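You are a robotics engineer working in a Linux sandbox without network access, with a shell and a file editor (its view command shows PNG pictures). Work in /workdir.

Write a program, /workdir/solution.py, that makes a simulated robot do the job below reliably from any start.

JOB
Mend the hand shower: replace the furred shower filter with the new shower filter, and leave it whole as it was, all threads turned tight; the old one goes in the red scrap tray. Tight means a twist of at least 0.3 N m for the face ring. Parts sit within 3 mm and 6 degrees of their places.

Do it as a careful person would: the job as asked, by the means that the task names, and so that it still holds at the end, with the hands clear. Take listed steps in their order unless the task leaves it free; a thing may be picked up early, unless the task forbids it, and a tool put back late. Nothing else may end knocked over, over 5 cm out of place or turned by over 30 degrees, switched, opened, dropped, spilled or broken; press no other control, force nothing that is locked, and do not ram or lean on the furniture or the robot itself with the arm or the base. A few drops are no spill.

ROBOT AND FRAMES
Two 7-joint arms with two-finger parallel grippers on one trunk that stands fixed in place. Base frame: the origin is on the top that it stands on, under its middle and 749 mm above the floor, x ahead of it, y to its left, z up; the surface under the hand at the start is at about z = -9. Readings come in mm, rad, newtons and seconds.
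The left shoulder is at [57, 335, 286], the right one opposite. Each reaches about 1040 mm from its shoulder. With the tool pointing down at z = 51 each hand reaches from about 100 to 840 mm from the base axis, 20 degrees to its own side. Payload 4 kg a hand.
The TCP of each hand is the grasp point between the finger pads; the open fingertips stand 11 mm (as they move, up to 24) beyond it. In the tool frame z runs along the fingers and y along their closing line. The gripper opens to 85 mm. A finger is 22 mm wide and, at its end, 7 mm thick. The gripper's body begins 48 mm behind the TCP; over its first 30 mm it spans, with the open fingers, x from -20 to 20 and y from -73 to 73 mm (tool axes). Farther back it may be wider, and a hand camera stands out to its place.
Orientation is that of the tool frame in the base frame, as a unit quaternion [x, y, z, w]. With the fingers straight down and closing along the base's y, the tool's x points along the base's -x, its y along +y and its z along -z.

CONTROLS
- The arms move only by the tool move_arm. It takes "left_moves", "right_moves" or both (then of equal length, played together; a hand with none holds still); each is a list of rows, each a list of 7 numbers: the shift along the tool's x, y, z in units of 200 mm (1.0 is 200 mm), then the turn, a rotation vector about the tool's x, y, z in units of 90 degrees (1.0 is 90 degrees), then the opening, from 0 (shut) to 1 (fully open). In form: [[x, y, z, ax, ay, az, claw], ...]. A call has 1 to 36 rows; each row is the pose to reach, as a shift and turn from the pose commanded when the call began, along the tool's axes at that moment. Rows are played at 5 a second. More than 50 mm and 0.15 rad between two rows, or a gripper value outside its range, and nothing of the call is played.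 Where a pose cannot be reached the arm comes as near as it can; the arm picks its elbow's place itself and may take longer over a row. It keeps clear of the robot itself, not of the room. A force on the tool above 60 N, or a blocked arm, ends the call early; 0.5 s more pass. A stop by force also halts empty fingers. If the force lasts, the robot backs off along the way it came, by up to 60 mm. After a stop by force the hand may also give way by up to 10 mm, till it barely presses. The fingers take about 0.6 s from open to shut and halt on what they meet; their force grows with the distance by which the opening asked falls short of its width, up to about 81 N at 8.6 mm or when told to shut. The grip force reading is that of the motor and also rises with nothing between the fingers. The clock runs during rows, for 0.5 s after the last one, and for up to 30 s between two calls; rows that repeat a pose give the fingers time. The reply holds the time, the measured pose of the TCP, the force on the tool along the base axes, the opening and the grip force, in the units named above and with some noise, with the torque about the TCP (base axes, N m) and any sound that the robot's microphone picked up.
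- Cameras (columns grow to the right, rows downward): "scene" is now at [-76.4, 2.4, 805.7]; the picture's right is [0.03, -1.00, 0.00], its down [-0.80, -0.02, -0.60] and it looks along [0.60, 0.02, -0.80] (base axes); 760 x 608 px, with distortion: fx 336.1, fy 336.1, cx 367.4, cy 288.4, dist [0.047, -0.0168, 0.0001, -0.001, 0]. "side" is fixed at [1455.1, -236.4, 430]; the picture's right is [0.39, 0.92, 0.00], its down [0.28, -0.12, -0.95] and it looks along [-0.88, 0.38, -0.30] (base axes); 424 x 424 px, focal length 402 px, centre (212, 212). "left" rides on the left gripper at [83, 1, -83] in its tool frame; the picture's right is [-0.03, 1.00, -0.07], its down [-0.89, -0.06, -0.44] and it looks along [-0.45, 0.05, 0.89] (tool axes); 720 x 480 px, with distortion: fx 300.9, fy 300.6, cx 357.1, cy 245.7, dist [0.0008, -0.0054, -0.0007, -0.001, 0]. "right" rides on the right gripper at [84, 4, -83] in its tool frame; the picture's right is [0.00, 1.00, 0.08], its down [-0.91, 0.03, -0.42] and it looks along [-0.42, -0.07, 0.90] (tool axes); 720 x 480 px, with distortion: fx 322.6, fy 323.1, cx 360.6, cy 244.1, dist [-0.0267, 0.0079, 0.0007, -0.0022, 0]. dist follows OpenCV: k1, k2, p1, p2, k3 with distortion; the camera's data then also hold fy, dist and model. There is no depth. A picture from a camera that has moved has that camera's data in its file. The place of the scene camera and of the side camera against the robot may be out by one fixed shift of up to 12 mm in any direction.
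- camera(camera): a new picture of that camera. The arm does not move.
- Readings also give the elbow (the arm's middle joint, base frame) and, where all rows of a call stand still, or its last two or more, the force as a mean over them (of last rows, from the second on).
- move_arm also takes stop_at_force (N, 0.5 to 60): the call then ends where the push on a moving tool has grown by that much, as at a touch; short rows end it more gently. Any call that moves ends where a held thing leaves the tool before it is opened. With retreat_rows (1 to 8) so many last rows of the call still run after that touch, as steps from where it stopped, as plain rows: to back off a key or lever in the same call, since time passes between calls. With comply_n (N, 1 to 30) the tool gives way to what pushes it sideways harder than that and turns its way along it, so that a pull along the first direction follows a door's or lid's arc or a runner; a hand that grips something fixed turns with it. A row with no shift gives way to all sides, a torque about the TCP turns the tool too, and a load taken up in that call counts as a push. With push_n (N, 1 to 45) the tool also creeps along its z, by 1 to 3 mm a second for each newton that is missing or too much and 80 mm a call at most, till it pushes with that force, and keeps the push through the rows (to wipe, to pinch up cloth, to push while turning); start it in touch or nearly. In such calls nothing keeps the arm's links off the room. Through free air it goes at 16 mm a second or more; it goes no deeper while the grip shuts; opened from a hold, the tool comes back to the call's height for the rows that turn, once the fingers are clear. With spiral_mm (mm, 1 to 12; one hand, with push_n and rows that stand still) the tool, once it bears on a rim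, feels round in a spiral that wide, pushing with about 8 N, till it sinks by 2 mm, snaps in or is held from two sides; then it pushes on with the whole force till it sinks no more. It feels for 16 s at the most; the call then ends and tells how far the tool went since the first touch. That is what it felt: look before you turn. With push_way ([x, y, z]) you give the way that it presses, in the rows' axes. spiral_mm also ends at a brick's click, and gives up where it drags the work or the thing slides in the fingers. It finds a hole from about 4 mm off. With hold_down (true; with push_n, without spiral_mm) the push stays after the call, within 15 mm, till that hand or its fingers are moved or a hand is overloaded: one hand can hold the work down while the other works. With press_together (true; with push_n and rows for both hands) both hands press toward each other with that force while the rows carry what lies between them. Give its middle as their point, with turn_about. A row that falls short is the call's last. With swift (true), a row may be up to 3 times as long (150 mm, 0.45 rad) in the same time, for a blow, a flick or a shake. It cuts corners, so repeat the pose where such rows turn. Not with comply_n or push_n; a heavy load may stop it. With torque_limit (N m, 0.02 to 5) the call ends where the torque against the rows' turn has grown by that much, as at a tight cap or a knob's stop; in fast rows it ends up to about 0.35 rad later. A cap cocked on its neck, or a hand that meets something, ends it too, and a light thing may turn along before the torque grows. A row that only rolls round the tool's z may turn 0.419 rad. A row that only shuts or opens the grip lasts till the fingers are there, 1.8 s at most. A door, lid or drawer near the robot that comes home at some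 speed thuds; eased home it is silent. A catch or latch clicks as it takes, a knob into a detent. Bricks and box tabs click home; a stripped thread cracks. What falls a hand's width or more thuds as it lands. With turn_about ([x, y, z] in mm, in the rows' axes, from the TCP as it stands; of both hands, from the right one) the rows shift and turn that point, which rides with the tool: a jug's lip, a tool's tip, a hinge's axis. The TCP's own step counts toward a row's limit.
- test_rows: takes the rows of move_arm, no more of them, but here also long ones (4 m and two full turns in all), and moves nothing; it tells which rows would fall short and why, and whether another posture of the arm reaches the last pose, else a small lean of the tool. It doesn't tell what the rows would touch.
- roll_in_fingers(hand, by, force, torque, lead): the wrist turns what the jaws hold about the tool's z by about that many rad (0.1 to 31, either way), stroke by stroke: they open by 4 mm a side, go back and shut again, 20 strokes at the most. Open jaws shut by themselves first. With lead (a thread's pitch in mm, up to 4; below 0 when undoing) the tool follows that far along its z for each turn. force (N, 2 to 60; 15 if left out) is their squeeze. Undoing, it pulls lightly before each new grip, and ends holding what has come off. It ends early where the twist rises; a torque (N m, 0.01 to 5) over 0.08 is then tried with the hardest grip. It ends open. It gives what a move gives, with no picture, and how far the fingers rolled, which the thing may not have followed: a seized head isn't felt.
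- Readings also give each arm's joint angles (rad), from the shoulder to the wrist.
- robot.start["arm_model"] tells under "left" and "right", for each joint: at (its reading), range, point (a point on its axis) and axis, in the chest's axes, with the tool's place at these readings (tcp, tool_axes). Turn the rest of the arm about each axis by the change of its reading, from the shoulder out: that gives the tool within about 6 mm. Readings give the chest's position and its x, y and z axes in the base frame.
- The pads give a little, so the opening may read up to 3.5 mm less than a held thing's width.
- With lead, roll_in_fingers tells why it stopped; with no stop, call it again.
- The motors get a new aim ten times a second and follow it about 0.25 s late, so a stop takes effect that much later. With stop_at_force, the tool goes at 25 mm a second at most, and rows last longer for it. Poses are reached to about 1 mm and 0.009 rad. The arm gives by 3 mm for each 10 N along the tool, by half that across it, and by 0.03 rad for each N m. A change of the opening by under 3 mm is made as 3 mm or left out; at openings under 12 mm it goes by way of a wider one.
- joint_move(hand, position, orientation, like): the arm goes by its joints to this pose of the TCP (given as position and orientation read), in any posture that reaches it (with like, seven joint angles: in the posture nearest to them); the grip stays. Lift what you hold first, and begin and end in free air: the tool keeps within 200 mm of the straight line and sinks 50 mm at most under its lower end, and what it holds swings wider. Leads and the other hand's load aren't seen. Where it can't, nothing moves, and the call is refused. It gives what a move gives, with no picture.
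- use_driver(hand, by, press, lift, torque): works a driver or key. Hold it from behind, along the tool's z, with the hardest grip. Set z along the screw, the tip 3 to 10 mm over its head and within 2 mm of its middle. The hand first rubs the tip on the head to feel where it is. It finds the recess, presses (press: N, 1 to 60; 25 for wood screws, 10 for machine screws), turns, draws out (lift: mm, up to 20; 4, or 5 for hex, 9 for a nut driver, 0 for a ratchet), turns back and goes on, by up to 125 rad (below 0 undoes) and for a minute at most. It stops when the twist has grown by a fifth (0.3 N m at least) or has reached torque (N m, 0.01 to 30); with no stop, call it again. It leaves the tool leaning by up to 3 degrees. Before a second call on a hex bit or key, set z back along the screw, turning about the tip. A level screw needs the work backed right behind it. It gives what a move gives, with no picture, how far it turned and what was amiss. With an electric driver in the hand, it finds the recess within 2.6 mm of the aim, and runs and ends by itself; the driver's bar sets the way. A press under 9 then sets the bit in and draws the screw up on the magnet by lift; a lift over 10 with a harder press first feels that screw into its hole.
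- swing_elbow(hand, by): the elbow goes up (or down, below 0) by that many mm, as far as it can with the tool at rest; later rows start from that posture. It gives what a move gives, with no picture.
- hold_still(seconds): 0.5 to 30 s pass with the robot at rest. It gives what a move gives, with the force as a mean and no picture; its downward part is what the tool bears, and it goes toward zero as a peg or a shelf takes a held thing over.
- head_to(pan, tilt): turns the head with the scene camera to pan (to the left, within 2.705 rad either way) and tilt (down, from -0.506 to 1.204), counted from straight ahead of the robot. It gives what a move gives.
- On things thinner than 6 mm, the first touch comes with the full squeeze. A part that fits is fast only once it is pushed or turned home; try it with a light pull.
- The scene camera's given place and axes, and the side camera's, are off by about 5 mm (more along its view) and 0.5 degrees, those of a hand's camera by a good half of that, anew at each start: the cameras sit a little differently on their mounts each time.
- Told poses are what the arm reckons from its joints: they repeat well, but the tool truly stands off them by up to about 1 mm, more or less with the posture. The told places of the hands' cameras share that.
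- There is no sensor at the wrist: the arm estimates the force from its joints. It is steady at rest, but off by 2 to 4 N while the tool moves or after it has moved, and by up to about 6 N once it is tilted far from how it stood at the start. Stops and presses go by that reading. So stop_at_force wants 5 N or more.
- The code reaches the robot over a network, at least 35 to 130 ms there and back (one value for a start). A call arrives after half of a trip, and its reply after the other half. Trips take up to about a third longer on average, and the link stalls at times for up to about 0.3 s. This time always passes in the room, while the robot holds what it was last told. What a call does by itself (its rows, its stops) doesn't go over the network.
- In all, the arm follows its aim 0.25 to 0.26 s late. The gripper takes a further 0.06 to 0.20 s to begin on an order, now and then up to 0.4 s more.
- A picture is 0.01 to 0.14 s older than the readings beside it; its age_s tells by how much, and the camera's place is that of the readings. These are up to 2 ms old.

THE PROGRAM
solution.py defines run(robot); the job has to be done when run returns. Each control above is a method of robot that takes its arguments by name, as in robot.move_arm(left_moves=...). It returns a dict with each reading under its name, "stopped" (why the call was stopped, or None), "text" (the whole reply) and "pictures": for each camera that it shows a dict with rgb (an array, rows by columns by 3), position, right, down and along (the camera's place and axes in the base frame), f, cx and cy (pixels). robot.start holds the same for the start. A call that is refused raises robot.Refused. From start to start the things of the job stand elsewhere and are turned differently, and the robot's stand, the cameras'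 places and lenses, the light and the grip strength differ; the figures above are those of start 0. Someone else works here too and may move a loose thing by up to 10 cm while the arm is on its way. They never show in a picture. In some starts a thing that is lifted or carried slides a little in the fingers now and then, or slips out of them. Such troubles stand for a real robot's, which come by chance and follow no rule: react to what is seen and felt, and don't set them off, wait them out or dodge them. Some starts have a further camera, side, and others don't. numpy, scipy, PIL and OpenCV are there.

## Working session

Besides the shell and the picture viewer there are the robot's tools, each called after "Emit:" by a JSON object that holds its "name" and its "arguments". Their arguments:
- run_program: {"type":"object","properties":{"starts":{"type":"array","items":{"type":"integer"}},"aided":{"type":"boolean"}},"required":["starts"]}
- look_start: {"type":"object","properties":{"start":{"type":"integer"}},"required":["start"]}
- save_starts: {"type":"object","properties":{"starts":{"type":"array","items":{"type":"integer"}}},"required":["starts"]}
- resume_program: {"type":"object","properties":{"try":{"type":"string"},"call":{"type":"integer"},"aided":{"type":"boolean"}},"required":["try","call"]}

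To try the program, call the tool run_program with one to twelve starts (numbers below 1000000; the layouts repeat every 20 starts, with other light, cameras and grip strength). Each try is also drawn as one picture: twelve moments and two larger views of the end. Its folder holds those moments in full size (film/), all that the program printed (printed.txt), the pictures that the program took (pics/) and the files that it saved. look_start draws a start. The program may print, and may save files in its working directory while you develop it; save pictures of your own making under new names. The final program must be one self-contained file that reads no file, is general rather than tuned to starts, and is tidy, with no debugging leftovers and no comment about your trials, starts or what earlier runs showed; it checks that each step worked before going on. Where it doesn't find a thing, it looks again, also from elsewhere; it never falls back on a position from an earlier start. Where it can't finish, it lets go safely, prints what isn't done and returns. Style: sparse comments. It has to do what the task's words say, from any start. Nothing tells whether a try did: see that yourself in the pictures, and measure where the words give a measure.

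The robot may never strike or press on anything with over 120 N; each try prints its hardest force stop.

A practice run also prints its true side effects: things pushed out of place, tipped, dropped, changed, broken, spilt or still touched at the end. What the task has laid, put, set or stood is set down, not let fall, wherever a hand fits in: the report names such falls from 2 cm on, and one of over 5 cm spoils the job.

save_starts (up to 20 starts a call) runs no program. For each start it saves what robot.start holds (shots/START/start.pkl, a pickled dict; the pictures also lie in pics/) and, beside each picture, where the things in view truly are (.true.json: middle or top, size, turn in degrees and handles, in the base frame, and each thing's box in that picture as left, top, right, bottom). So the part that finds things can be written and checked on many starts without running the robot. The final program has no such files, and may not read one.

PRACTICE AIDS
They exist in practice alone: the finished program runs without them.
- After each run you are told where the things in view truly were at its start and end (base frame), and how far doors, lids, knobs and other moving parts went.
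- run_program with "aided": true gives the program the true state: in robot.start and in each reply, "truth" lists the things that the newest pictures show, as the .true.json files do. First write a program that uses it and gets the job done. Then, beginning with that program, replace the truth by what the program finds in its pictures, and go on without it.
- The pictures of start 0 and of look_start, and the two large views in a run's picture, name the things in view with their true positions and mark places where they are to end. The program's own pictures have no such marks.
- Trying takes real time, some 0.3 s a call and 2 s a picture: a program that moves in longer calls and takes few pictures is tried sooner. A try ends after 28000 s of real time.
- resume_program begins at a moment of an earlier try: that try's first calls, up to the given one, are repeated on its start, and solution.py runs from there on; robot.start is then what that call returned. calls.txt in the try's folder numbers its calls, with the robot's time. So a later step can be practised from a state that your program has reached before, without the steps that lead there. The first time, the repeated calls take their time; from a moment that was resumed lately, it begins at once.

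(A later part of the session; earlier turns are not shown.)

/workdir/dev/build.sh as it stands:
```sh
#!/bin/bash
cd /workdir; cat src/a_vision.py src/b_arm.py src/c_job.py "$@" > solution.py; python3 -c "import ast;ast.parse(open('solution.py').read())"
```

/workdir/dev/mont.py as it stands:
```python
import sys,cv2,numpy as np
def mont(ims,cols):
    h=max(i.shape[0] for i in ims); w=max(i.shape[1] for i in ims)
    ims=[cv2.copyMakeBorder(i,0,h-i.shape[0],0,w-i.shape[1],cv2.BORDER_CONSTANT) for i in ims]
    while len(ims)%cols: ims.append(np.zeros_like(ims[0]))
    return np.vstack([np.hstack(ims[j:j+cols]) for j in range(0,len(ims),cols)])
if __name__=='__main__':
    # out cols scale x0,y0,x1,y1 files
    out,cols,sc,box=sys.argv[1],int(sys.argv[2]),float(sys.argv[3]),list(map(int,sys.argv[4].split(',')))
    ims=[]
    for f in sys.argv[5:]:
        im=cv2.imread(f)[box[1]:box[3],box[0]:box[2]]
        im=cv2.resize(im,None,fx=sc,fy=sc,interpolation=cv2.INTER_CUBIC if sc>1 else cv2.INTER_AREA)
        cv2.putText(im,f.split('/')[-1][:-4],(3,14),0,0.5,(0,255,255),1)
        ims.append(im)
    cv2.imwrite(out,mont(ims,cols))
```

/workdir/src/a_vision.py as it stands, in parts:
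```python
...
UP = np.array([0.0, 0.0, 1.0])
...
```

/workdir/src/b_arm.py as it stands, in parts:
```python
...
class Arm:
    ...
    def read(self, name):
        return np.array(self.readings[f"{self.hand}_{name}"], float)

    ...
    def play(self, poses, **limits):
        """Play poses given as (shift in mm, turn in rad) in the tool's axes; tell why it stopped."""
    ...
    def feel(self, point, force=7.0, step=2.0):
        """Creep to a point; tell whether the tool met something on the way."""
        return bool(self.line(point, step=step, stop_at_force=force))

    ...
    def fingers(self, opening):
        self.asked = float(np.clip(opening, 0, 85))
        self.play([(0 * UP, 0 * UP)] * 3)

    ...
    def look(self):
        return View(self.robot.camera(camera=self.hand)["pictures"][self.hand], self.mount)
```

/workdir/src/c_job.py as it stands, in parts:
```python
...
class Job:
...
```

Emit:
{"name": "run_program", "arguments": {"starts": [0,6,8,9,11,12,13,14], "aided": true}}

```text
start 0: the program ran to its end; ended at 482 s after 335 calls; force stops 0; side effects: none; picture: runs/014_start0/film.png
truly, at the start (base frame, mm): new shower filter middle [373.0, 60.0, 9.0], turned 153.0 degrees; spray face middle [515.0, 8.0, 49.0], turned 7.0 degrees; face ring middle [515.0, 8.0, 41.0], turned 7.0 degrees; red scrap tray top [736.0, 142.0, 3.0], turned -30.0 degrees; bin liner roll middle [448.0, 354.0, 76.0], turned 131.0 degrees; hand shower body middle [586.0, 17.0, 25.0], turned 7.0 degrees; shower repair board middle [538.0, 48.0, 12.0], turned 7.0 degrees; shampoo dispenser bottle middle [234.0, -332.0, 56.0], turned -19.0 degrees; red scrap tray middle [736.0, 142.0, 10.0], turned -30.0 degrees; hand shower leaflet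 middle [814.0, 365.0, 124.0], turned 9.0 degrees
truly, at the end (base frame, mm): new shower filter middle [515.0, 9.0, 42.0], turned -175.0 degrees; spray face middle [515.0, 9.0, 49.0], turned 8.0 degrees; face ring middle [515.0, 9.0, 41.0], turned -78.0 degrees; furred shower filter middle [740.0, 155.0, 13.0], turned 22.0 degrees; red scrap tray top [736.0, 143.0, 3.0], turned -30.0 degrees; bin liner roll middle [448.0, 354.0, 76.0], turned 131.0 degrees; shampoo dispenser bottle middle [234.0, -332.0, 56.0], turned -19.0 degrees; hand shower leaflet middle [814.0, 365.0, 124.0], turned 9.0 degrees
#244 the face ring is no longer where it was seen
The hand shower is mended.

start 6: the program ran to its end; ended at 603 s after 411 calls; force stops 0; side effects: none; picture: runs/014_start6/film.png
truly, at the start (base frame, mm): new shower filter middle [304.0, -11.0, 15.0], turned 150.0 degrees; spray face middle [460.0, -50.0, 59.0], turned -7.0 degrees; face ring middle [460.0, -50.0, 50.0], turned -7.0 degrees; red scrap tray top [752.0, 15.0, 9.0], turned 74.0 degrees; bin liner roll middle [229.0, 302.0, 82.0], turned 171.0 degrees; hand shower body middle [536.0, -59.0, 33.0], turned -7.0 degrees; shower repair board middle [494.0, -14.0, 19.0], turned -7.0 degrees; china tooth beaker middle [491.0, 283.0, 42.0], turned 124.0 degrees
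truly, at the end (base frame, mm): new shower filter middle [458.0, -50.0, 51.0], turned 174.0 degrees; spray face middle [459.0, -50.0, 59.0], turned -7.0 degrees; face ring middle [459.0, -49.0, 50.0], turned 27.0 degrees; furred shower filter middle [759.0, 12.0, 20.0], turned 5.0 degrees; red scrap tray top [752.0, 14.0, 9.0], turned 74.0 degrees; china tooth beaker middle [491.0, 283.0, 42.0], turned 124.0 degrees; bin liner roll middle [229.0, 302.0, 82.0], turned 171.0 degrees; hand shower leaflet middle [801.0, 234.0, 129.0], turned -6.0 degrees; hand shower body middle [535.0, -59.0, 33.0], turned -7.0 degrees
#255 the face ring does not go into its place
The hand shower is mended.

start 8: the program ran to its end; ended at 491 s after 356 calls; force stops 0; side effects: none; picture: runs/014_start8/film.png
truly, at the start (base frame, mm): new shower filter middle [486.0, 209.0, 11.0], turned 43.0 degrees; spray face middle [336.0, 196.0, 54.0], turned -122.0 degrees; face ring middle [336.0, 196.0, 45.0], turned -122.0 degrees; red scrap tray top [292.0, -99.0, 4.0], turned 88.0 degrees; hand shower body middle [296.0, 131.0, 28.0], turned -122.0 degrees; red scrap tray middle [292.0, -99.0, 11.0], turned 88.0 degrees; shower repair board middle [354.0, 150.0, 15.0], turned -122.0 degrees; hand shower leaflet middle [462.0, -245.0, 125.0], turned -123.0 degrees; lotion dispenser bottle middle [663.0, 26.0, 53.0], turned 36.0 degrees
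truly, at the end (base frame, mm): new shower filter middle [337.0, 197.0, 46.0], turned 59.0 degrees; spray face middle [337.0, 197.0, 54.0], turned -121.0 degrees; face ring middle [337.0, 197.0, 45.0], turned 32.0 degrees; furred shower filter middle [290.0, -99.0, 15.0], turned -107.0 degrees; red scrap tray top [292.0, -99.0, 4.0], turned 88.0 degrees; hand shower leaflet middle [462.0, -245.0, 125.0], turned -123.0 degrees; hand shower body middle [297.0, 133.0, 28.0], turned -122.0 degrees; shower repair board middle [354.0, 150.0, 15.0], turned -122.0 degrees
The hand shower is mended.

start 9: the program ran to its end; ended at 464 s after 330 calls; force stops 0; side effects: none; picture: runs/014_start9/film.png
truly, at the start (base frame, mm): new shower filter middle [442.0, 55.0, 15.0], turned 155.0 degrees; spray face middle [508.0, -66.0, 56.0], turned -8.0 degrees; face ring middle [508.0, -66.0, 48.0], turned -8.0 degrees; red scrap tray top [756.0, -33.0, 9.0], turned -48.0 degrees; china tooth beaker middle [500.0, 268.0, 42.0], turned 146.0 degrees; hand shower body middle [580.0, -76.0, 32.0], turned -8.0 degrees; shower repair board middle [541.0, -33.0, 19.0], turned -8.0 degrees; hand shower leaflet middle [826.0, 207.0, 130.0], turned -6.0 degrees; red scrap tray middle [756.0, -33.0, 15.0], turned -48.0 degrees
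truly, at the end (base frame, mm): new shower filter middle [508.0, -65.0, 49.0], turned 79.0 degrees; spray face middle [508.0, -65.0, 56.0], turned -1.0 degrees; face ring middle [508.0, -65.0, 48.0], turned -66.0 degrees; furred shower filter middle [771.0, -29.0, 19.0], turned 14.0 degrees; red scrap tray top [756.0, -33.0, 9.0], turned -48.0 degrees; china tooth beaker middle [500.0, 268.0, 42.0], turned 146.0 degrees; hand shower body middle [579.0, -76.0, 32.0], turned -8.0 degrees
#171 the new filter is no longer where it was seen
The hand shower is mended.

start 11: the program ran to its end; ended at 510 s after 332 calls; force stops 0; side effects: none; picture: runs/014_start11/film.png
truly, at the start (base frame, mm): new shower filter middle [438.0, 131.0, 11.0], turned 41.0 degrees; spray face middle [448.0, 62.0, 51.0], turned 8.0 degrees; face ring middle [448.0, 62.0, 43.0], turned 8.0 degrees; red scrap tray top [675.0, 163.0, 5.0], turned 67.0 degrees; hand shower body middle [518.0, 72.0, 27.0], turned 8.0 degrees; shower repair board middle [470.0, 102.0, 15.0], turned 8.0 degrees; hand shower leaflet middle [734.0, 436.0, 126.0], turned 7.0 degrees; red scrap tray middle [675.0, 163.0, 12.0], turned 67.0 degrees
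truly, at the end (base frame, mm): new shower filter middle [446.0, 61.0, 44.0], turned 8.0 degrees; spray face middle [446.0, 62.0, 51.0], turned 7.0 degrees; face ring middle [446.0, 62.0, 43.0], turned 122.0 degrees; furred shower filter middle [671.0, 161.0, 15.0], turned 23.0 degrees; red scrap tray top [675.0, 163.0, 5.0], turned 67.0 degrees; hand shower leaflet middle [734.0, 436.0, 126.0], turned 7.0 degrees
The hand shower is mended.

start 12: the program ran to its end; ended at 629 s after 440 calls; force stops 0; side effects: none; picture: runs/014_start12/film.png
truly, at the start (base frame, mm): new shower filter middle [502.0, 130.0, 11.0], turned -32.0 degrees; spray face middle [550.0, 42.0, 54.0], turned 8.0 degrees; face ring middle [550.0, 42.0, 46.0], turned 8.0 degrees; red scrap tray top [785.0, 179.0, 4.0], turned -6.0 degrees; hand shower body middle [626.0, 52.0, 29.0], turned 8.0 degrees; shower repair board middle [574.0, 85.0, 15.0], turned 8.0 degrees
truly, at the end (base frame, mm): new shower filter middle [550.0, 42.0, 47.0], turned 8.0 degrees; spray face middle [550.0, 43.0, 54.0], turned -4.0 degrees; face ring middle [550.0, 42.0, 46.0], turned 33.0 degrees; furred shower filter middle [785.0, 165.0, 15.0], turned 19.0 degrees; red scrap tray top [785.0, 179.0, 4.0], turned -6.0 degrees
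#258 the face ring does not go into its place
#288 the face ring has slid in the fingers
The hand shower is mended.

start 13: the program ran to its end; ended at 496 s after 357 calls; force stops 0; side effects: none; picture: runs/014_start13/film.png
truly, at the start (base frame, mm): new shower filter middle [389.0, 11.0, 16.0], turned 79.0 degrees; spray face middle [473.0, -95.0, 58.0], turned -12.0 degrees; face ring middle [473.0, -95.0, 50.0], turned -12.0 degrees; red scrap tray top [748.0, -92.0, 9.0], turned -133.0 degrees; china tooth beaker middle [519.0, 237.0, 42.0], turned -31.0 degrees; hand shower body middle [546.0, -111.0, 33.0], turned -12.0 degrees; shower repair board middle [509.0, -63.0, 20.0], turned -12.0 degrees
truly, at the end (base frame, mm): new shower filter middle [472.0, -95.0, 51.0], turned 82.0 degrees; spray face middle [471.0, -94.0, 58.0], turned -17.0 degrees; face ring middle [471.0, -94.0, 50.0], turned 147.0 degrees; furred shower filter middle [754.0, -89.0, 20.0], turned 6.0 degrees; red scrap tray top [748.0, -92.0, 9.0], turned -133.0 degrees; china tooth beaker middle [519.0, 237.0, 42.0], turned -31.0 degrees; hand shower body middle [544.0, -111.0, 33.0], turned -13.0 degrees
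The hand shower is mended.

start 14: the program ran to its end; ended at 516 s after 363 calls; force stops 0; side effects: none; picture: runs/014_start14/film.png
truly, at the start (base frame, mm): new shower filter middle [461.0, -57.0, 12.0], turned 145.0 degrees; spray face middle [502.0, -156.0, 55.0], turned -11.0 degrees; face ring middle [502.0, -156.0, 46.0], turned -11.0 degrees; red scrap tray top [789.0, -126.0, 5.0], turned 75.0 degrees; shampoo dispenser bottle middle [574.0, 160.0, 58.0], turned -21.0 degrees; wrapped toilet roll middle [459.0, -428.0, 43.0], turned -27.0 degrees; hand shower body middle [576.0, -170.0, 29.0], turned -11.0 degrees; shower repair board middle [538.0, -123.0, 16.0], turned -11.0 degrees
truly, at the end (base frame, mm): new shower filter middle [500.0, -155.0, 47.0], turned 169.0 degrees; spray face middle [500.0, -154.0, 55.0], turned -28.0 degrees; face ring middle [501.0, -155.0, 46.0], turned -103.0 degrees; furred shower filter middle [809.0, -124.0, 15.0], turned 1.0 degrees; red scrap tray top [789.0, -126.0, 5.0], turned 75.0 degrees; wrapped toilet roll middle [459.0, -428.0, 43.0], turned -27.0 degrees; china tooth beaker middle [630.0, -474.0, 38.0], turned 120.0 degrees; hand shower body middle [575.0, -169.0, 29.0], turned -11.0 degrees; shampoo dispenser bottle middle [574.0, 160.0, 58.0], turned -21.0 degrees; shower repair board middle [538.0, -123.0, 16.0], turned -11.0 degrees
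The hand shower is mended.
```

```bash
cd /workdir; for s in 9 12 13 14; do echo == $s; sed -n '/> fit spray face/,$p' runs/014_start$s/log.txt | grep "T spray face\|> insert\|> screw_on\|> pull_tight\|> fit\|> grip_ring\|> press\|< press" | sed 's/^ *//; s/T spray face \[[^,]*,[^,]*, /[/; s/> grip_ring.*/G/' | tr '\n' ' '; echo; done; grep -h "< press" runs/014_*/log.txt | tr -d '\n'; echo; sed -n '/> fit face ring/,/> stand_back/p' runs/014_start6/log.txt | sed 's/ q\[.*\] el\[[^]]*\]//' | cut -c1-200 | tail -32
```

```text
== 9
> fit spray face [19, -11, 0] > insert spray face [46, -11, 0] [46, -8, 0] [77, -8, 0] [77, -8, 1] [71, -7, 0] [73, -8, 0] [56, -8, 0] > fit face ring > insert face ring [56, -1, 0] > screw_on G G [56, -1, 0] G [56, -1, 0] G > pull_tight G [56, -1, 0] > press face ring 47.03 7 < press -0.20 
== 12
> fit spray face [9, 8, 0] [15, 8, 0] > insert spray face [43, 8, 0] [42, 8, 1] [76, 8, 0] [76, 8, 0] [72, 8, 0] [54, 8, 0] > fit face ring > insert face ring > fit face ring [54, 8, 0] > insert face ring > fit face ring > insert face ring [54, -3, 0] > screw_on G G G G G [54, -4, 0] > pull_tight G [54, -3, 0] > press face ring 48.84 7 < press -0.34 
== 13
> fit spray face [14, -12, 0] [19, -12, 0] > insert spray face [47, -12, 0] [46, -12, 1] [80, -12, 0] [79, -12, 0] [75, -12, 0] [58, -12, 0] [58, -12, 0] > fit face ring > insert face ring [58, -17, 0] > screw_on G G G G [58, -17, 0] G [58, -17, 0] > pull_tight G [58, -17, 0] > press face ring 48.33 7 < press -0.13 
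== 14
> fit spray face [10, -10, 0] [15, -10, 0] > insert spray face [43, -10, 0] [43, -10, 0] [75, -10, 0] [80, -11, 0] [72, -11, 1] [72, -11, 1] [72, -11, 0] [71, -11, 0] [55, -11, 0] > fit face ring > insert face ring [55, -28, 0] > screw_on G G G [55, -28, 0] G [55, -28, 0] > pull_tight G [55, -28, 0] > press face ring 48.51 7 < press -0.06 
     < press 0.01     < press -0.49     < press -0.02     < press -0.19     < press -0.16     < press -0.34     < press -0.12     < press -0.13     < press 0.10     < press -0.06     < press 0.15     < press 0.08     < press -0.13     < press -0.34     < press 0.22     < press -0.20
         #385 hold l t566.3 [458.9 -49.4 65.9] [107.1 -0.2 -0.1] F[1.4 1.8 -1.5] Tz0.32 op56.3 gf47.4
         #386 move l t567.3 [458.9 -49.2 65.9] [106.5 0.2 0.0] F[0.5 3.0 -1.2] Tz0.46 op56.3 gf47.7
               T face ring [459, -49, 50, 29, 0]
         #387 hold l t568.4 [458.9 -49.2 65.9] [106.4 0.0 0.0] F[-0.2 2.2 -1.3] Tz0.42 op56.3 gf47.8
         #388 hold l t569.5 [458.9 -49.2 65.9] [106.4 0.0 0.0] F[-0.4 2.0 -1.3] Tz0.42 op56.3 gf48.0
         #389 move l t570.4 [459.0 -49.4 65.9] [106.0 -0.2 -0.0] F[-1.3 3.7 -1.0] Tz0.38 op56.3 gf47.6
         #390 hold l t571.5 [459.0 -49.4 65.9] [106.0 -0.2 -0.0] F[-1.4 3.8 -0.7] Tz0.38 op56.3 gf47.8
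         #391 hold l t572.7 [459.0 -49.4 65.9] [106.0 -0.2 -0.0] F[-1.3 3.8 -0.8] Tz0.39 op56.3 gf47.7
         #392 move l t573.5 [459.0 -49.5 65.9] [105.2 -0.3 -0.0] F[-0.7 3.6 -1.1] Tz0.5 op56.3 gf47.9
         #393 hold l t574.7 [459.0 -49.5 65.9] [105.2 -0.3 -0.0] F[-0.8 3.7 -1.1] Tz0.46 op56.3 gf47.8
         #394 hold l t575.9 [459.0 -49.5 65.9] [105.2 -0.3 -0.0] F[-0.7 3.5 -1.1] Tz0.46 op56.3 gf47.8
         #395 move l t576.7 [459.0 -49.2 65.9] [104.8 0.1 -0.1] F[1.6 2.0 -0.6] Tz0.81 op56.3 gf48.1
               T face ring [459, -49, 50, 27, 0]
         #396 hold l t577.8 [459.0 -49.3 65.9] [105.0 -0.2 -0.0] F[-0.2 3.4 -0.5] Tz0.74 op56.3 gf48.3
         #397 hold l t579.0 [459.0 -49.4 65.9] [104.8 -0.2 -0.0] F[-0.3 3.3 -0.3] Tz0.79 op56.3 gf48.0
         #398 move l t579.8 [459.0 -49.4 65.9] [104.8 -0.2 -0.1] F[-0.7 3.4 -0.4] Tz1.02 op56.3 gf47.8
         #399 hold l t581.0 [459.0 -49.4 65.9] [104.8 -0.3 -0.0] F[-0.6 3.3 -0.4] Tz0.99 op56.3 gf48.3
         #400 hold l t582.1 [459.0 -49.4 65.9] [104.8 -0.3 -0.0] F[-0.6 3.2 -0.4] Tz0.97 op56.3 gf47.8
       < pull_tight True
       > let_go
         #401 move l t583.6 [458.7 -49.7 65.8] [103.3 -0.3 -0.0] F[-1.2 -0.2 0.2] Tz0.24 op68.3 gf0.1
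         #402 move l t585.0 [458.7 -49.8 90.9] [103.3 -0.3 -0.0] F[-1.8 0.1 -1.1] Tz0.18 op68.9 gf0.0
     > press face ring 48.88 7
       #403 move l t588.6 [457.7 -50.1 95.2] [-6.8 -0.1 -0.6] F[0.5 -0.5 -0.9] Tz0.12 op68.3 gf0.0
       #404 move l t590.1 [457.6 -50.2 95.2] [-6.7 -0.3 -0.4] F[0.6 -0.5 -0.8] Tz0.12 op48.4 gf0.1
       #405 move l t591.1 [458.5 -50.2 94.1] [-6.7 -0.1 0.1] F[-0.3 0.7 -0.9] Tz0.23 op48.4 gf0.0
       #406 move l t592.1 [458.7 -50.0 92.9] [-6.7 -0.1 0.0] F[-0.3 0.7 -0.4] Tz0.19 op48.4 gf0.0
       #407 move l t595.5 [458.2 -49.8 79.7] [-6.7 -0.1 0.1] F[0.2 0.7 0.6] Tz0.15 op48.7 gf0.2 stopped in row 14 (left hand): the force on the tool changed by as much as was asked; the commanded pose
       #408 move l t596.6 [458.0 -50.4 95.1] [-6.7 -0.2 0.0] F[-0.7 0.0 -1.9] Tz-0.2 op48.4 gf0.0
     < press 0.08
   < sits_well True
 > stand_back
```

```bash
cd /workdir && cat > dev/show.sh <<'E'
#!/bin/bash
# run from to
awk -v a="#$2" -v b="#$3" '$1==a{p=1} p{print} $1==b{exit}' /workdir/runs/$1/log.txt | sed 's/ q\[.*\] el\[[^]]*\]//; s/^ *//; s/ t[0-9.]* \[/ [/; s/stopped in row \([0-9]*\) ([a-z ]*): \(.\{22\}\).*/STOP \1 \2/' | cut -c1-170
E
chmod +x dev/show.sh; dev/show.sh 014_start6 244 256; echo; dev/show.sh 014_start12 247 259; dev/show.sh 014_start12 281 289; echo; grep -n "insert face ring" -A1 runs/014_start14/log.txt | head; sed -n '/> insert face ring/,/> let_go/p' runs/014_start14/log.txt | sed 's/ q\[.*\] el\[[^]]*\]//; s/^ *//' | cut -c1-150 | tail -12
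```

```text
#244 move l [378.8 52.9 29.0] [-6.7 0.1 0.1] F[-0.4 1.0 -0.6] Tz0.11 op71.1 gf0.0
#245 camera left [302.7, 65.7, 116.0]
= see face ring view [378.7, 53.5, 21.2] 5 -> S([379.0, 53.1, 21.2] yaw 0.0 tilt 0.0 sc 0.67)
#246 move l [379.0 52.9 29.3] [-6.7 0.1 0.1] F[0.0 0.7 -0.2] Tz0.02 op56.3 gf24.1
#247 camera left [302.8, 65.7, 116.1]
T face ring [379, 53, 13, 162, 0]
= see face ring view [379.0, 53.1, 21.2] 5 -> S([378.9, 52.6, 21.2] yaw 0.0 tilt 0.0 sc 0.68)
#248 move l [378.6 53.2 35.5] [-6.7 0.1 0.1] F[0.0 0.8 -1.8] Tz0.08 op56.3 gf23.6
T face ring [379, 53, 19, 162, 0]
> insert face ring
> carry [458.6, -51.0, 67.2] -0.11
#249 move l [378.9 53.2 63.3] [-6.7 0.1 0.1] F[-0.4 -0.4 -3.3] Tz-0.04 op56.3 gf24.5
T face ring [380, 53, 47, 162, 0]
#250 move l [398.0 27.7 61.8] [-6.2 -0.2 -0.3] F[-1.2 0.9 -2.0] Tz0.14 op56.3 gf23.9
T face ring [399, 27, 46, 162, 1]
#251 move l [398.4 27.3 102.6] [-6.8 0.2 0.2] F[-1.5 0.7 -1.5] Tz0.07 op56.3 gf24.1
T face ring [399, 27, 86, 162, 0]
#252 move l [458.8 -50.8 101.0] [-6.2 -0.2 0.1] F[-0.7 0.0 -1.4] Tz0.1 op56.3 gf24.3
T face ring [459, -51, 85, 162, 1]
#253 camera left [382.3, -38.1, 187.3]
T face ring [460, -51, 85, 162, 1]
= see face ring view [458.7, -51.1, 92.9] 6 -> S([458.9, -50.6, 92.9] yaw 0.0 tilt 0.0 sc 0.71)
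#254 move l [458.5 -51.3 97.3] [-6.2 -0.2 0.1] F[-1.0 0.6 -0.4] Tz0.06 op56.3 gf23.5
T face ring [459, -51, 81, 162, 0]
#255 move l [458.7 -50.9 74.5] [-6.2 0.1 0.2] F[-1.4 0.5 -1.5] Tz0.03 op56.3 gf23.9 STOP 16 the force on the tool 
T face ring [459, -51, 58, 162, 0]
! insert Mishap the face ring does not go into its place
! fit Mishap the face ring does not go into its place
> stand_back
> set_aside
> carry [378.7, 53.5, 21.2] -0.11
#256 move l [458.6 -51.4 102.6] [-6.2 -0.0 -0.3] F[0.4 1.1 -2.6] Tz-0.31 op56.3 gf23.4

#247 move l [440.9 21.7 25.1] [7.5 -0.2 -0.0] F[-2.1 0.4 -1.2] Tz0.0 op71.2 gf0.1
#248 move l [440.8 21.7 24.9] [7.5 -0.2 -0.0] F[-2.4 0.6 -1.0] Tz0.0 op55.9 gf17.9
#249 camera left [356.6, 10.3, 108.2]
= see face ring view [440.8, 21.7, 17.0] 5 -> S([440.8, 22.2, 17.0] yaw 0.0 tilt 0.0 sc 0.76)
#250 move l [441.2 21.1 30.6] [7.5 -0.2 -0.0] F[-3.1 -0.8 -1.6] Tz-0.06 op55.9 gf18.3
T face ring [441, 21, 15, 176, 0]
> insert face ring
> carry [552.0, 41.4, 62.9] 0.13
#251 move l [440.9 21.5 59.0] [7.5 -0.2 -0.0] F[-0.9 0.3 -3.3] Tz0.0 op55.9 gf18.4
T face ring [441, 21, 43, 176, 0]
#252 move l [470.1 26.5 58.3] [7.5 -0.2 -0.0] F[-0.4 -1.1 -0.6] Tz-0.06 op55.9 gf18.5
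T face ring [470, 26, 42, 176, 0]
#253 move l [472.0 26.7 97.8] [7.5 0.2 -0.2] F[-2.1 0.6 -1.2] Tz-0.05 op55.9 gf18.1
T face ring [472, 26, 82, 176, 1]
#254 move l [551.2 41.2 96.8] [7.3 0.0 0.0] F[-3.4 0.7 -1.0] Tz-0.06 op55.9 gf18.0
T face ring [551, 41, 81, 176, 0]
#255 camera left [467.2, 29.8, 181.0]
= see face ring view [551.2, 41.7, 88.9] 6 -> S([551.7, 41.7, 88.9] yaw 0.0 tilt 0.0 sc 0.69)
#256 move l [552.7 41.3 92.4] [7.3 0.0 0.0] F[-1.5 -0.5 -1.4] Tz0.0 op55.9 gf18.4
T face ring [553, 41, 76, 176, 0]
#257 move l [551.9 41.2 92.5] [7.3 0.0 0.0] F[-1.8 0.1 -0.4] Tz-0.05 op55.9 gf18.5
#258 move l [552.5 40.4 70.1] [7.3 -0.1 0.1] F[-2.3 0.5 1.1] Tz0.02 op55.9 gf18.1 STOP 15 the force on the tool 
T face ring [552, 40, 54, 176, 0]
! insert Mishap the face ring does not go into its place
! fit Mishap the face ring does not go into its place
> stand_back
> set_aside
> carry [440.7, 21.5, 17.0] 0.13
#259 move l [552.2 41.2 97.6] [7.3 -0.1 0.1] F[-1.4 0.7 -4.0] Tz-0.13 op55.9 gf18.0
#281 move l [440.8 21.9 24.5] [7.3 0.1 0.1] F[-2.2 -0.1 0.4] Tz-0.03 op55.9 gf18.2
#282 camera left [357.0, 10.5, 108.3]
= see face ring view [440.6, 22.3, 17.0] 5 -> S([440.8, 22.3, 17.0] yaw 0.0 tilt 0.0 sc 0.77)
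#283 move l [440.5 22.2 30.7] [7.3 0.1 0.1] F[-1.7 -0.1 -2.4] Tz-0.11 op55.9 gf18.2
T face ring [441, 22, 15, 176, 0]
> insert face ring
> carry [552.4, 41.2, 62.9] 0.13
#284 move l [440.6 22.4 58.9] [7.3 0.1 0.1] F[-2.3 0.1 -3.3] Tz-0.1 op55.9 gf18.1
T face ring [441, 22, 39, 176, 0]
#285 move l [472.7 27.2 58.1] [7.8 -0.3 -0.3] F[-0.2 1.3 -2.6] Tz-0.04 op55.9 gf18.2
T face ring [473, 27, 38, 177, 0]
#286 move l [471.9 28.0 97.4] [7.2 0.2 0.1] F[-1.3 0.2 -3.1] Tz-0.07 op55.9 gf18.5
T face ring [472, 28, 78, 176, 0]
#287 move l [553.1 40.9 98.3] [7.3 -0.2 0.1] F[-3.7 -1.4 -1.5] Tz0.01 op55.9 gf18.3
T face ring [553, 41, 79, 176, 0]
#288 camera left [468.8, 29.5, 181.5]
T face ring [553, 41, 78, 176, 0]
= see face ring view [553.2, 41.3, 90.8] 6 -> S([548.5, 40.6, 90.8] yaw 0.0 tilt 0.0 sc 0.49)
! insert Mishap the face ring has slid in the fingers
! fit Mishap the face ring has slid in the fingers
> stand_back
> set_aside
> carry [441.0, 22.2, 17.0] 0.13
#289 move l [552.8 40.9 97.0] [7.3 -0.2 0.1] F[-3.4 -0.6 -1.7] Tz0.03 op55.9 gf18.2

520:   > insert face ring
521-     > carry [500.2, -153.8, 63.1] -0.20
T face ring [421, -140, 82, 157, 0]
#261 move r t372.9 [500.5 -153.8 97.3] [-11.4 -0.1 -0.3] F[-3.0 0.4 1.6] Tz0.01 op56.1 gf62.6
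T face ring [500, -154, 81, 157, 1]
#262 camera right [417.6, -142.3, 178.1]
= see face ring view [500.1, -154.1, 89.6] 6 -> S([499.7, -154.3, 89.6] yaw 0.0 tilt 0.0 sc 0.71)
#263 move r t374.0 [500.5 -154.1 93.1] [-11.4 0.0 0.2] F[-2.9 1.0 1.9] Tz0.1 op56.1 gf62.2
T face ring [500, -154, 77, 157, 0]
#264 move r t375.0 [500.6 -154.0 93.4] [-11.4 0.0 0.2] F[-2.7 1.0 1.8] Tz0.1 op56.1 gf62.5
#265 move r t376.0 [500.8 -153.3 92.8] [-11.2 -0.1 -0.3] F[-2.9 0.7 1.5] Tz0.09 op56.1 gf62.7
#266 move r t379.5 [500.5 -153.3 70.3] [-11.2 -0.1 -0.3] F[-3.1 -1.0 1.9] Tz0.02 op56.1 gf62.4 stopped in row 15 (right hand): the force on the tool c
T face ring [500, -153, 54, 157, 1]
> let_go
```

```bash
cd /workdir && cat > dev/x1.py <<'E'

def run(robot):
    job = Job(robot)
    arm = max(job.arms, key=lambda a: float(a.read("gripper_force")))
    arm.asked = arm.opening - 4.2
    start = arm.position
    arm.feel(start - 15 * UP, 8, 2)
    arm.look()
    for _ in range(8):
        if arm.feel(arm.position - 2 * UP, 5, 1): break
        arm.look()
        if arm.read("ft_force")[2] > 6: break
    arm.look()
    arm.play([(0 * UP, 0 * UP)] * 3, push_n=8, spiral_mm=2.5)
    print(arm.readings['text'].split('\n')[0][:300], arm.readings['stopped'])
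    arm.look()
    arm.fingers(arm.opening + 12)
    arm.look()
E
dev/build.sh dev/x1.py dev/log.py
```

```text
(no output)
```

Emit:
{"name": "resume_program", "arguments": {"try": "014_start14", "call": 265, "aided": true}}

```text
start 14: the program ran to its end; ended at 391 s after 13 calls; force stops 0; side effects: the hand isn't clear of wj shower ring; picture: runs/015_start14/film.png
truly, at the start (base frame, mm): new shower filter middle [461.0, -57.0, 12.0], turned 145.0 degrees; spray face middle [502.0, -156.0, 55.0], turned -11.0 degrees; face ring middle [502.0, -156.0, 46.0], turned -11.0 degrees; red scrap tray top [789.0, -126.0, 5.0], turned 75.0 degrees; shampoo dispenser bottle middle [574.0, 160.0, 58.0], turned -21.0 degrees; wrapped toilet roll middle [459.0, -428.0, 43.0], turned -27.0 degrees; hand shower body middle [576.0, -170.0, 29.0], turned -11.0 degrees; shower repair board middle [538.0, -123.0, 16.0], turned -11.0 degrees
truly, at the end (base frame, mm): new shower filter middle [501.0, -154.0, 47.0], turned 173.0 degrees; spray face middle [500.0, -155.0, 55.0], turned -11.0 degrees; face ring middle [501.0, -155.0, 49.0], turned 157.0 degrees; furred shower filter middle [809.0, -124.0, 15.0], turned 1.0 degrees; red scrap tray top [789.0, -126.0, 5.0], turned 75.0 degrees; hand shower body middle [575.0, -169.0, 29.0], turned -11.0 degrees; shower repair board middle [538.0, -123.0, 16.0], turned -11.0 degrees; wrapped toilet roll middle [459.0, -428.0, 43.0], turned -27.0 degrees; red scrap tray middle [789.0, -126.0, 11.0], turned 75.0 degrees; shampoo dispenser bottle middle [574.0, 160.0, 58.0], turned -21.0 degrees; china tooth beaker middle [630.0, -474.0, 38.0], turned 120.0 degrees
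clock: 389.5 stopped in row 3 (right hand): it sank and bears again, or is held from two sides; the commanded pose is now the measured one
```

```bash
cd /workdir && dev/show.sh 015_start14 1 99 | grep -v "T red\|T sh\|T wr\|T ch\|T fu"; grep "sank" runs/015_start14/log.txt | cut -c150-600;  python3 dev/mont.py v/a.png 3 2.2 270,190,470,390 $(ls runs/015_start14/pics/*right.png | tail -3)
```

```text
#1 move r [500.8 -152.9 77.6] [-11.2 -0.1 -0.3] F[-2.3 0.0 1.8] Tz0.07 op56.1 gf48.6
T new shower filter [500, -155, 47, 170, 0]
T spray face [500, -154, 55, -11, 0]
T face ring [501, -153, 61, 157, 1]
T hand shower body [575, -170, 29, -11, 0]
#2 camera right [418.2, -141.1, 157.9]
#3 move r [500.7 -153.0 75.2] [-11.2 -0.1 -0.3] F[-1.7 0.9 1.3] Tz0.07 op56.1 gf48.9
T face ring [501, -153, 59, 157, 1]
#4 camera right [418.0, -141.0, 155.8]
#5 move r [500.8 -152.9 73.6] [-11.2 -0.1 -0.3] F[-2.1 1.6 3.3] Tz0.15 op56.1 gf49.1
#6 camera right [418.1, -141.1, 154.2]
T face ring [501, -153, 58, 157, 1]
#7 move r [500.8 -152.9 73.5] [-11.3 -0.0 -0.3] F[-2.9 1.2 6.3] Tz0.15 op56.1 gf48.9
#8 camera right [418.2, -141.0, 154.2]
T face ring [501, -153, 57, 157, 1]
#9 camera right [418.2, -141.0, 154.2]
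#10 move r [500.4 -155.5 65.5] [-11.4 0.5 0.3] F[-2.3 0.6 1.9] Tz-0.03 op56.1 gf48.7 the right tool went since the first touch: [-0.1, -2.4, -8.1] STOP 3 it sank and bear
T new shower filter [501, -154, 47, 173, 1]
T face ring [501, -155, 49, 157, 0]
#11 camera right [418.6, -144.3, 146.7]
T spray face [500, -155, 55, -11, 0]
T hand shower body [575, -169, 29, -11, 0]
#12 move r [500.4 -155.5 65.4] [-11.4 0.5 0.3] F[-2.0 1.3 1.1] Tz-0.03 op68.1 gf0.1
#13 camera right [418.6, -144.2, 146.7]
ght tool went since the first touch: [-0.1, -2.4, -8.1] stopped in row 3 (right hand): it sank and bears again, or is held from two sides; the commanded pose is now t
```

View /workdir/v/a.png

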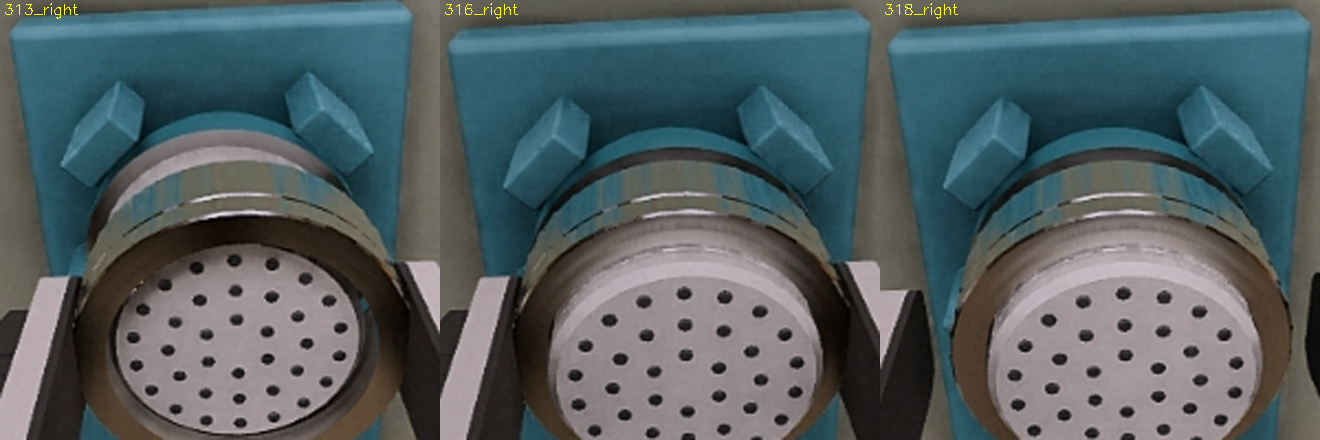

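```bash
cd /workdir && for r in runs/014_*; do echo $r $(grep -m1 "T red scrap" $r/log.txt | sed 's/.*\[/[/') $(grep "= tray" $r/log.txt | sed 's/.*S(//; s/tilt 0.0//'); done; for r in runs/014_*; do echo $r $(grep "= head" $r/log.txt | sed 's/.*head//' ) $(grep "= calibrate" $r/log.txt | tail -1 | sed 's/.*\] \[/[/'); done; sed -n '/> scrap/,/> fit new/p' runs/014_start14/log.txt | grep "move r\|T furred" | tail -16 | sed 's/ el\[[^]]*\]//; s/^ *//' | cut -c1-150
```

```text
runs/014_start0 [736, 142, 10, -30, 0] [737.9, 141.9, 16.6] yaw 149.0 sc 0.72) [739.2, 142.1, 16.6] yaw 149.0 sc 0.58)
runs/014_start11 [675, 163, 12, 67, 0] [676.0, 164.4, 19.0] yaw 67.0 sc 0.61) [676.3, 165.0, 19.0] yaw 67.2 sc 0.51)
runs/014_start12 [785, 179, 12, -6, 0] [776.6, 181.5, 18.2] yaw 173.1 sc 0.71) [771.4, 182.2, 18.2] yaw 173.2 sc 0.60)
runs/014_start13 [748, -92, 17, -133, 0] [749.4, -90.9, 22.6] yaw 47.6 sc 0.58) [749.1, -91.5, 22.6] yaw 47.7 sc 0.86) [749.5, -91.4, 22.6] yaw 47.5 sc 0.69) [750.1, -90.9, 22.6] yaw 47.7 sc 0.57)
runs/014_start14 [789, -126, 11, 75, 0] [790.5, -127.6, 18.8] yaw 74.9 sc 0.77) [791.4, -127.6, 18.8] yaw 74.7 sc 0.64)
runs/014_start6 [752, 15, 16, 74, 0] [752.1, 14.7, 22.4] yaw 73.8 sc 0.89) [751.6, 14.8, 22.4] yaw 74.1 sc 0.77) [751.0, 15.1, 22.4] yaw 74.1 sc 0.59)
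runs/014_start8 [292, -99, 11, 88, 0] [290.4, -98.8, 18.2] yaw 87.7 sc 0.55) [290.3, -98.4, 18.2] yaw 87.7 sc 0.77) [290.4, -99.4, 18.2] yaw 87.8 sc 0.63) [290.2, -99.4, 18.2] yaw 87.7 sc 0.54)
runs/014_start9 [756, -33, 15, -48, 0] [756.4, -33.3, 22.4] yaw 132.7 sc 0.79) [757.3, -33.3, 22.4] yaw 132.7 sc 0.63)
runs/014_start0 [512.8, 7.5, 57.6] [513.2, 7.2, 57.6] [513.2, 7.1, 57.6] [513.9, 6.5, 57.6] [514.3, 6.6, 57.6] [514.1, 8.2, 57.6] [515.6, 8.2, 57.6] 6.99 0.9704
runs/014_start11 [446.4, 61.1, 59.6] [447.2, 60.6, 59.6] [447.3, 60.5, 59.6] [447.3, 60.4, 59.6] [447.2, 60.3, 59.6] [447.7, 61.6, 59.6] 8.47 0.964
runs/014_start12 [549.6, 42.6, 62.9] [550.7, 42.8, 62.9] [551.5, 42.3, 62.9] [552.0, 41.4, 62.9] [552.4, 41.2, 62.9] [552.4, 41.2, 62.9] [549.8, 43.5, 62.9] [550.4, 42.2, 62.9] 7.46 1.0312
runs/014_start13 [469.4, -94.8, 66.6] [469.5, -94.8, 66.6] [469.5, -94.7, 66.6] [469.1, -93.9, 66.6] [470.3, -95.4, 66.6] [472.2, -95.6, 66.6] -12.00 1.0193
runs/014_start14 [500.3, -155.3, 63.1] [500.0, -154.9, 63.1] [500.1, -154.7, 63.1] [500.2, -153.8, 63.1] [500.7, -154.8, 63.1] [501.9, -156.3, 63.1] -11.21 1.0235
runs/014_start6 [457.0, -50.3, 67.2] [457.2, -50.3, 67.2] [457.2, -50.4, 67.2] [458.6, -51.0, 67.2] [458.5, -50.9, 67.2] [459.1, -51.0, 67.2] [460.0, -49.9, 67.2] -6.42 1.0322
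runs/014_start8 [337.3, 197.5, 62.2] [337.3, 197.4, 62.2] [337.6, 197.6, 62.2] [337.9, 197.8, 62.2] [337.5, 197.0, 62.2] [335.8, 196.0, 62.2] -1.78 1.0186
runs/014_start9 [508.3, -65.4, 64.6] [508.3, -66.0, 64.6] [510.1, -65.7, 64.6] [510.2, -65.2, 64.6] [510.9, -65.5, 64.6] [506.7, -64.8, 64.6] [508.2, -65.8, 64.6] -7.37 0.989
#155 move r t240.4 [455.1 -85.5 93.0] [-11.4 0.1 0.1] F[-1.4 1.6 1.0] Tz0.05 op27.9 gf62.1 q[0.1 0.8 -0.7 1.7 0.6 0.9 1.9]
T furred shower filter [454, -85, 68, 3, 0]
#156 move r t241.4 [455.1 -85.3 71.1] [-11.0 -0.6 0.2] F[-1.3 0.7 1.8] Tz-0.01 op27.9 gf63.0 q[0.1 0.8 -0.7 1.8 0.6 0.8 1.8]
T furred shower filter [454, -85, 46, 4, 1]
#157 move r t242.4 [442.6 -67.9 71.6] [-11.4 0.4 -0.2] F[-2.6 0.7 0.8] Tz-0.09 op27.9 gf62.0 q[0.2 0.8 -0.7 1.7 0.6 0.9 1.8]
T furred shower filter [442, -68, 46, 4, 1]
#165 move r t256.2 [442.7 -68.1 71.6] [-11.4 0.4 -0.2] F[-2.8 0.6 0.8] Tz-0.09 op27.9 gf62.3 q[0.2 0.8 -0.7 1.7 0.6 0.9 1.8]
#166 move r t260.1 [800.7 -124.4 73.3] [-12.0 -13.0 6.6] F[-2.1 1.8 1.7] Tz-0.2 op27.9 gf62.1 q[0.1 1.2 -0.7 0.6 0.7 1.1 2.4]
T furred shower filter [806, -122, 49, 3, 15]
#168 move r t263.5 [800.6 -124.6 43.1] [-12.0 -13.0 6.6] F[-3.7 -0.2 1.7] Tz-0.1 op27.9 gf62.5 q[0.1 1.3 -0.6 0.7 0.7 1.1 2.4] stopped in row 13 (righ
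T furred shower filter [806, -122, 18, 3, 14]
#170 move r t265.1 [800.7 -124.6 43.1] [-12.0 -13.0 6.6] F[-3.7 -0.3 1.1] Tz-0.09 op39.6 gf0.1 q[0.1 1.3 -0.6 0.7 0.7 1.1 2.4]
T furred shower filter [809, -124, 15, 1, 0]
#171 move r t266.5 [794.1 -126.2 66.9] [-12.0 -13.0 6.6] F[-2.0 1.7 0.6] Tz-0.15 op39.6 gf0.1 q[0.1 1.2 -0.6 0.7 0.7 1.1 2.4]
#172 move r t267.5 [794.6 -125.8 101.9] [-12.0 -13.0 6.6] F[-2.8 0.1 1.6] Tz-0.05 op39.6 gf0.1 q[0.1 1.2 -0.7 0.7 0.7 1.2 2.4]
#173 move r t268.6 [803.7 -124.9 100.6] [-12.4 -15.3 8.2] F[-2.8 -0.2 0.7] Tz0.07 op42.9 gf0.1 q[0.1 1.2 -0.7 0.7 0.7 1.1 2.4]
```

```bash
cd /workdir && cat > dev/slides.py <<'E'
import re,glob,sys,numpy as np
NM={'face ring':'face ring','spray face':'spray face','furred filter':'furred shower filter','new filter':'new shower filter'}
for r in sorted(sum((glob.glob('/workdir/runs/'+a+'_*') for a in sys.argv[1:]),[])):
    part=None; pos=None; out=[]; T={}; gfs=[]
    for l in open(r+'/log.txt'):
        m=re.search(r'> (?:take|pick) (\w+ \w+)',l)
        if m: part=NM[m[1]]; ref=None; hand=None
        if '> let_go' in l: part=None
        m=re.search(r'#(\d+) move (\w) t(\S+) \[(.*?)\] \[(.*?)\].* op([\d.]+) gf([\d.]+)',l)
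        if m:
            n=m[1]; pos=np.array(list(map(float,m[4].split()))); gf=float(m[7]); op=float(m[6]); lean=max(abs(float(x)) for x in m[5].split()[1:])
            if 'left the tool' in l: out.append(f'SLIP#{n}')
        m=re.search(r' T (.*?) (\[.*\])',l)
        if m and part==m[1] and gf>5 and op>24 and lean<4:
            v=np.array(eval(m[2])); d=v[:3]-pos
            if ref is None: ref=d; gfs.append(int(gf))
            if np.abs(d-ref).max()>1.6 or v[4]>5: out.append(f'{part[:6]}#{n}{np.round(d-ref,0).tolist()}t{v[4]}'); ref=d
    print(r.split('/')[-1],gfs,*out)
E
python3 dev/slides.py 013 014
```

```text
013_start0 [31, 33, 31] spray #142[-0.0, 0.0, 3.0]t0
013_start10 [27, 28, 26]
013_start11 [36]
013_start12 []
013_start2 [20, 20, 20, 18, 20, 19] furred#187[2.0, -1.0, -4.0]t2
013_start3 [26, 27, 28]
013_start4 [21, 21, 23]
013_start5 [36, 34, 35] face r#109[-0.0, 0.0, 3.0]t0 furred#157[-2.0, -0.0, 2.0]t1
013_start6 [24, 23] face r#119[0.0, 0.0, -4.0]t0 SLIP#142
013_start7 [20, 21, 21]
013_start8 []
013_start9 [27, 29, 29, 43] new sh#236[0.0, 0.0, 0.0]t13
014_start0 [28, 31, 33, 32, 28, 31]
014_start11 [37, 36, 38, 38, 32, 35]
014_start12 [17, 18, 18, 17, 17, 18, 18, 18] face r#284[-0.0, -0.0, -4.0]t0
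014_start13 [18, 19, 18, 18, 17, 19]
014_start14 [54, 58, 62, 55, 61, 62] spray #229[-0.0, -1.0, 4.0]t0
014_start6 [23, 24, 28, 28, 23, 24, 23]
014_start8 [37, 37, 37, 38, 37, 37]
014_start9 [29, 28, 36, 30, 29, 28]
```

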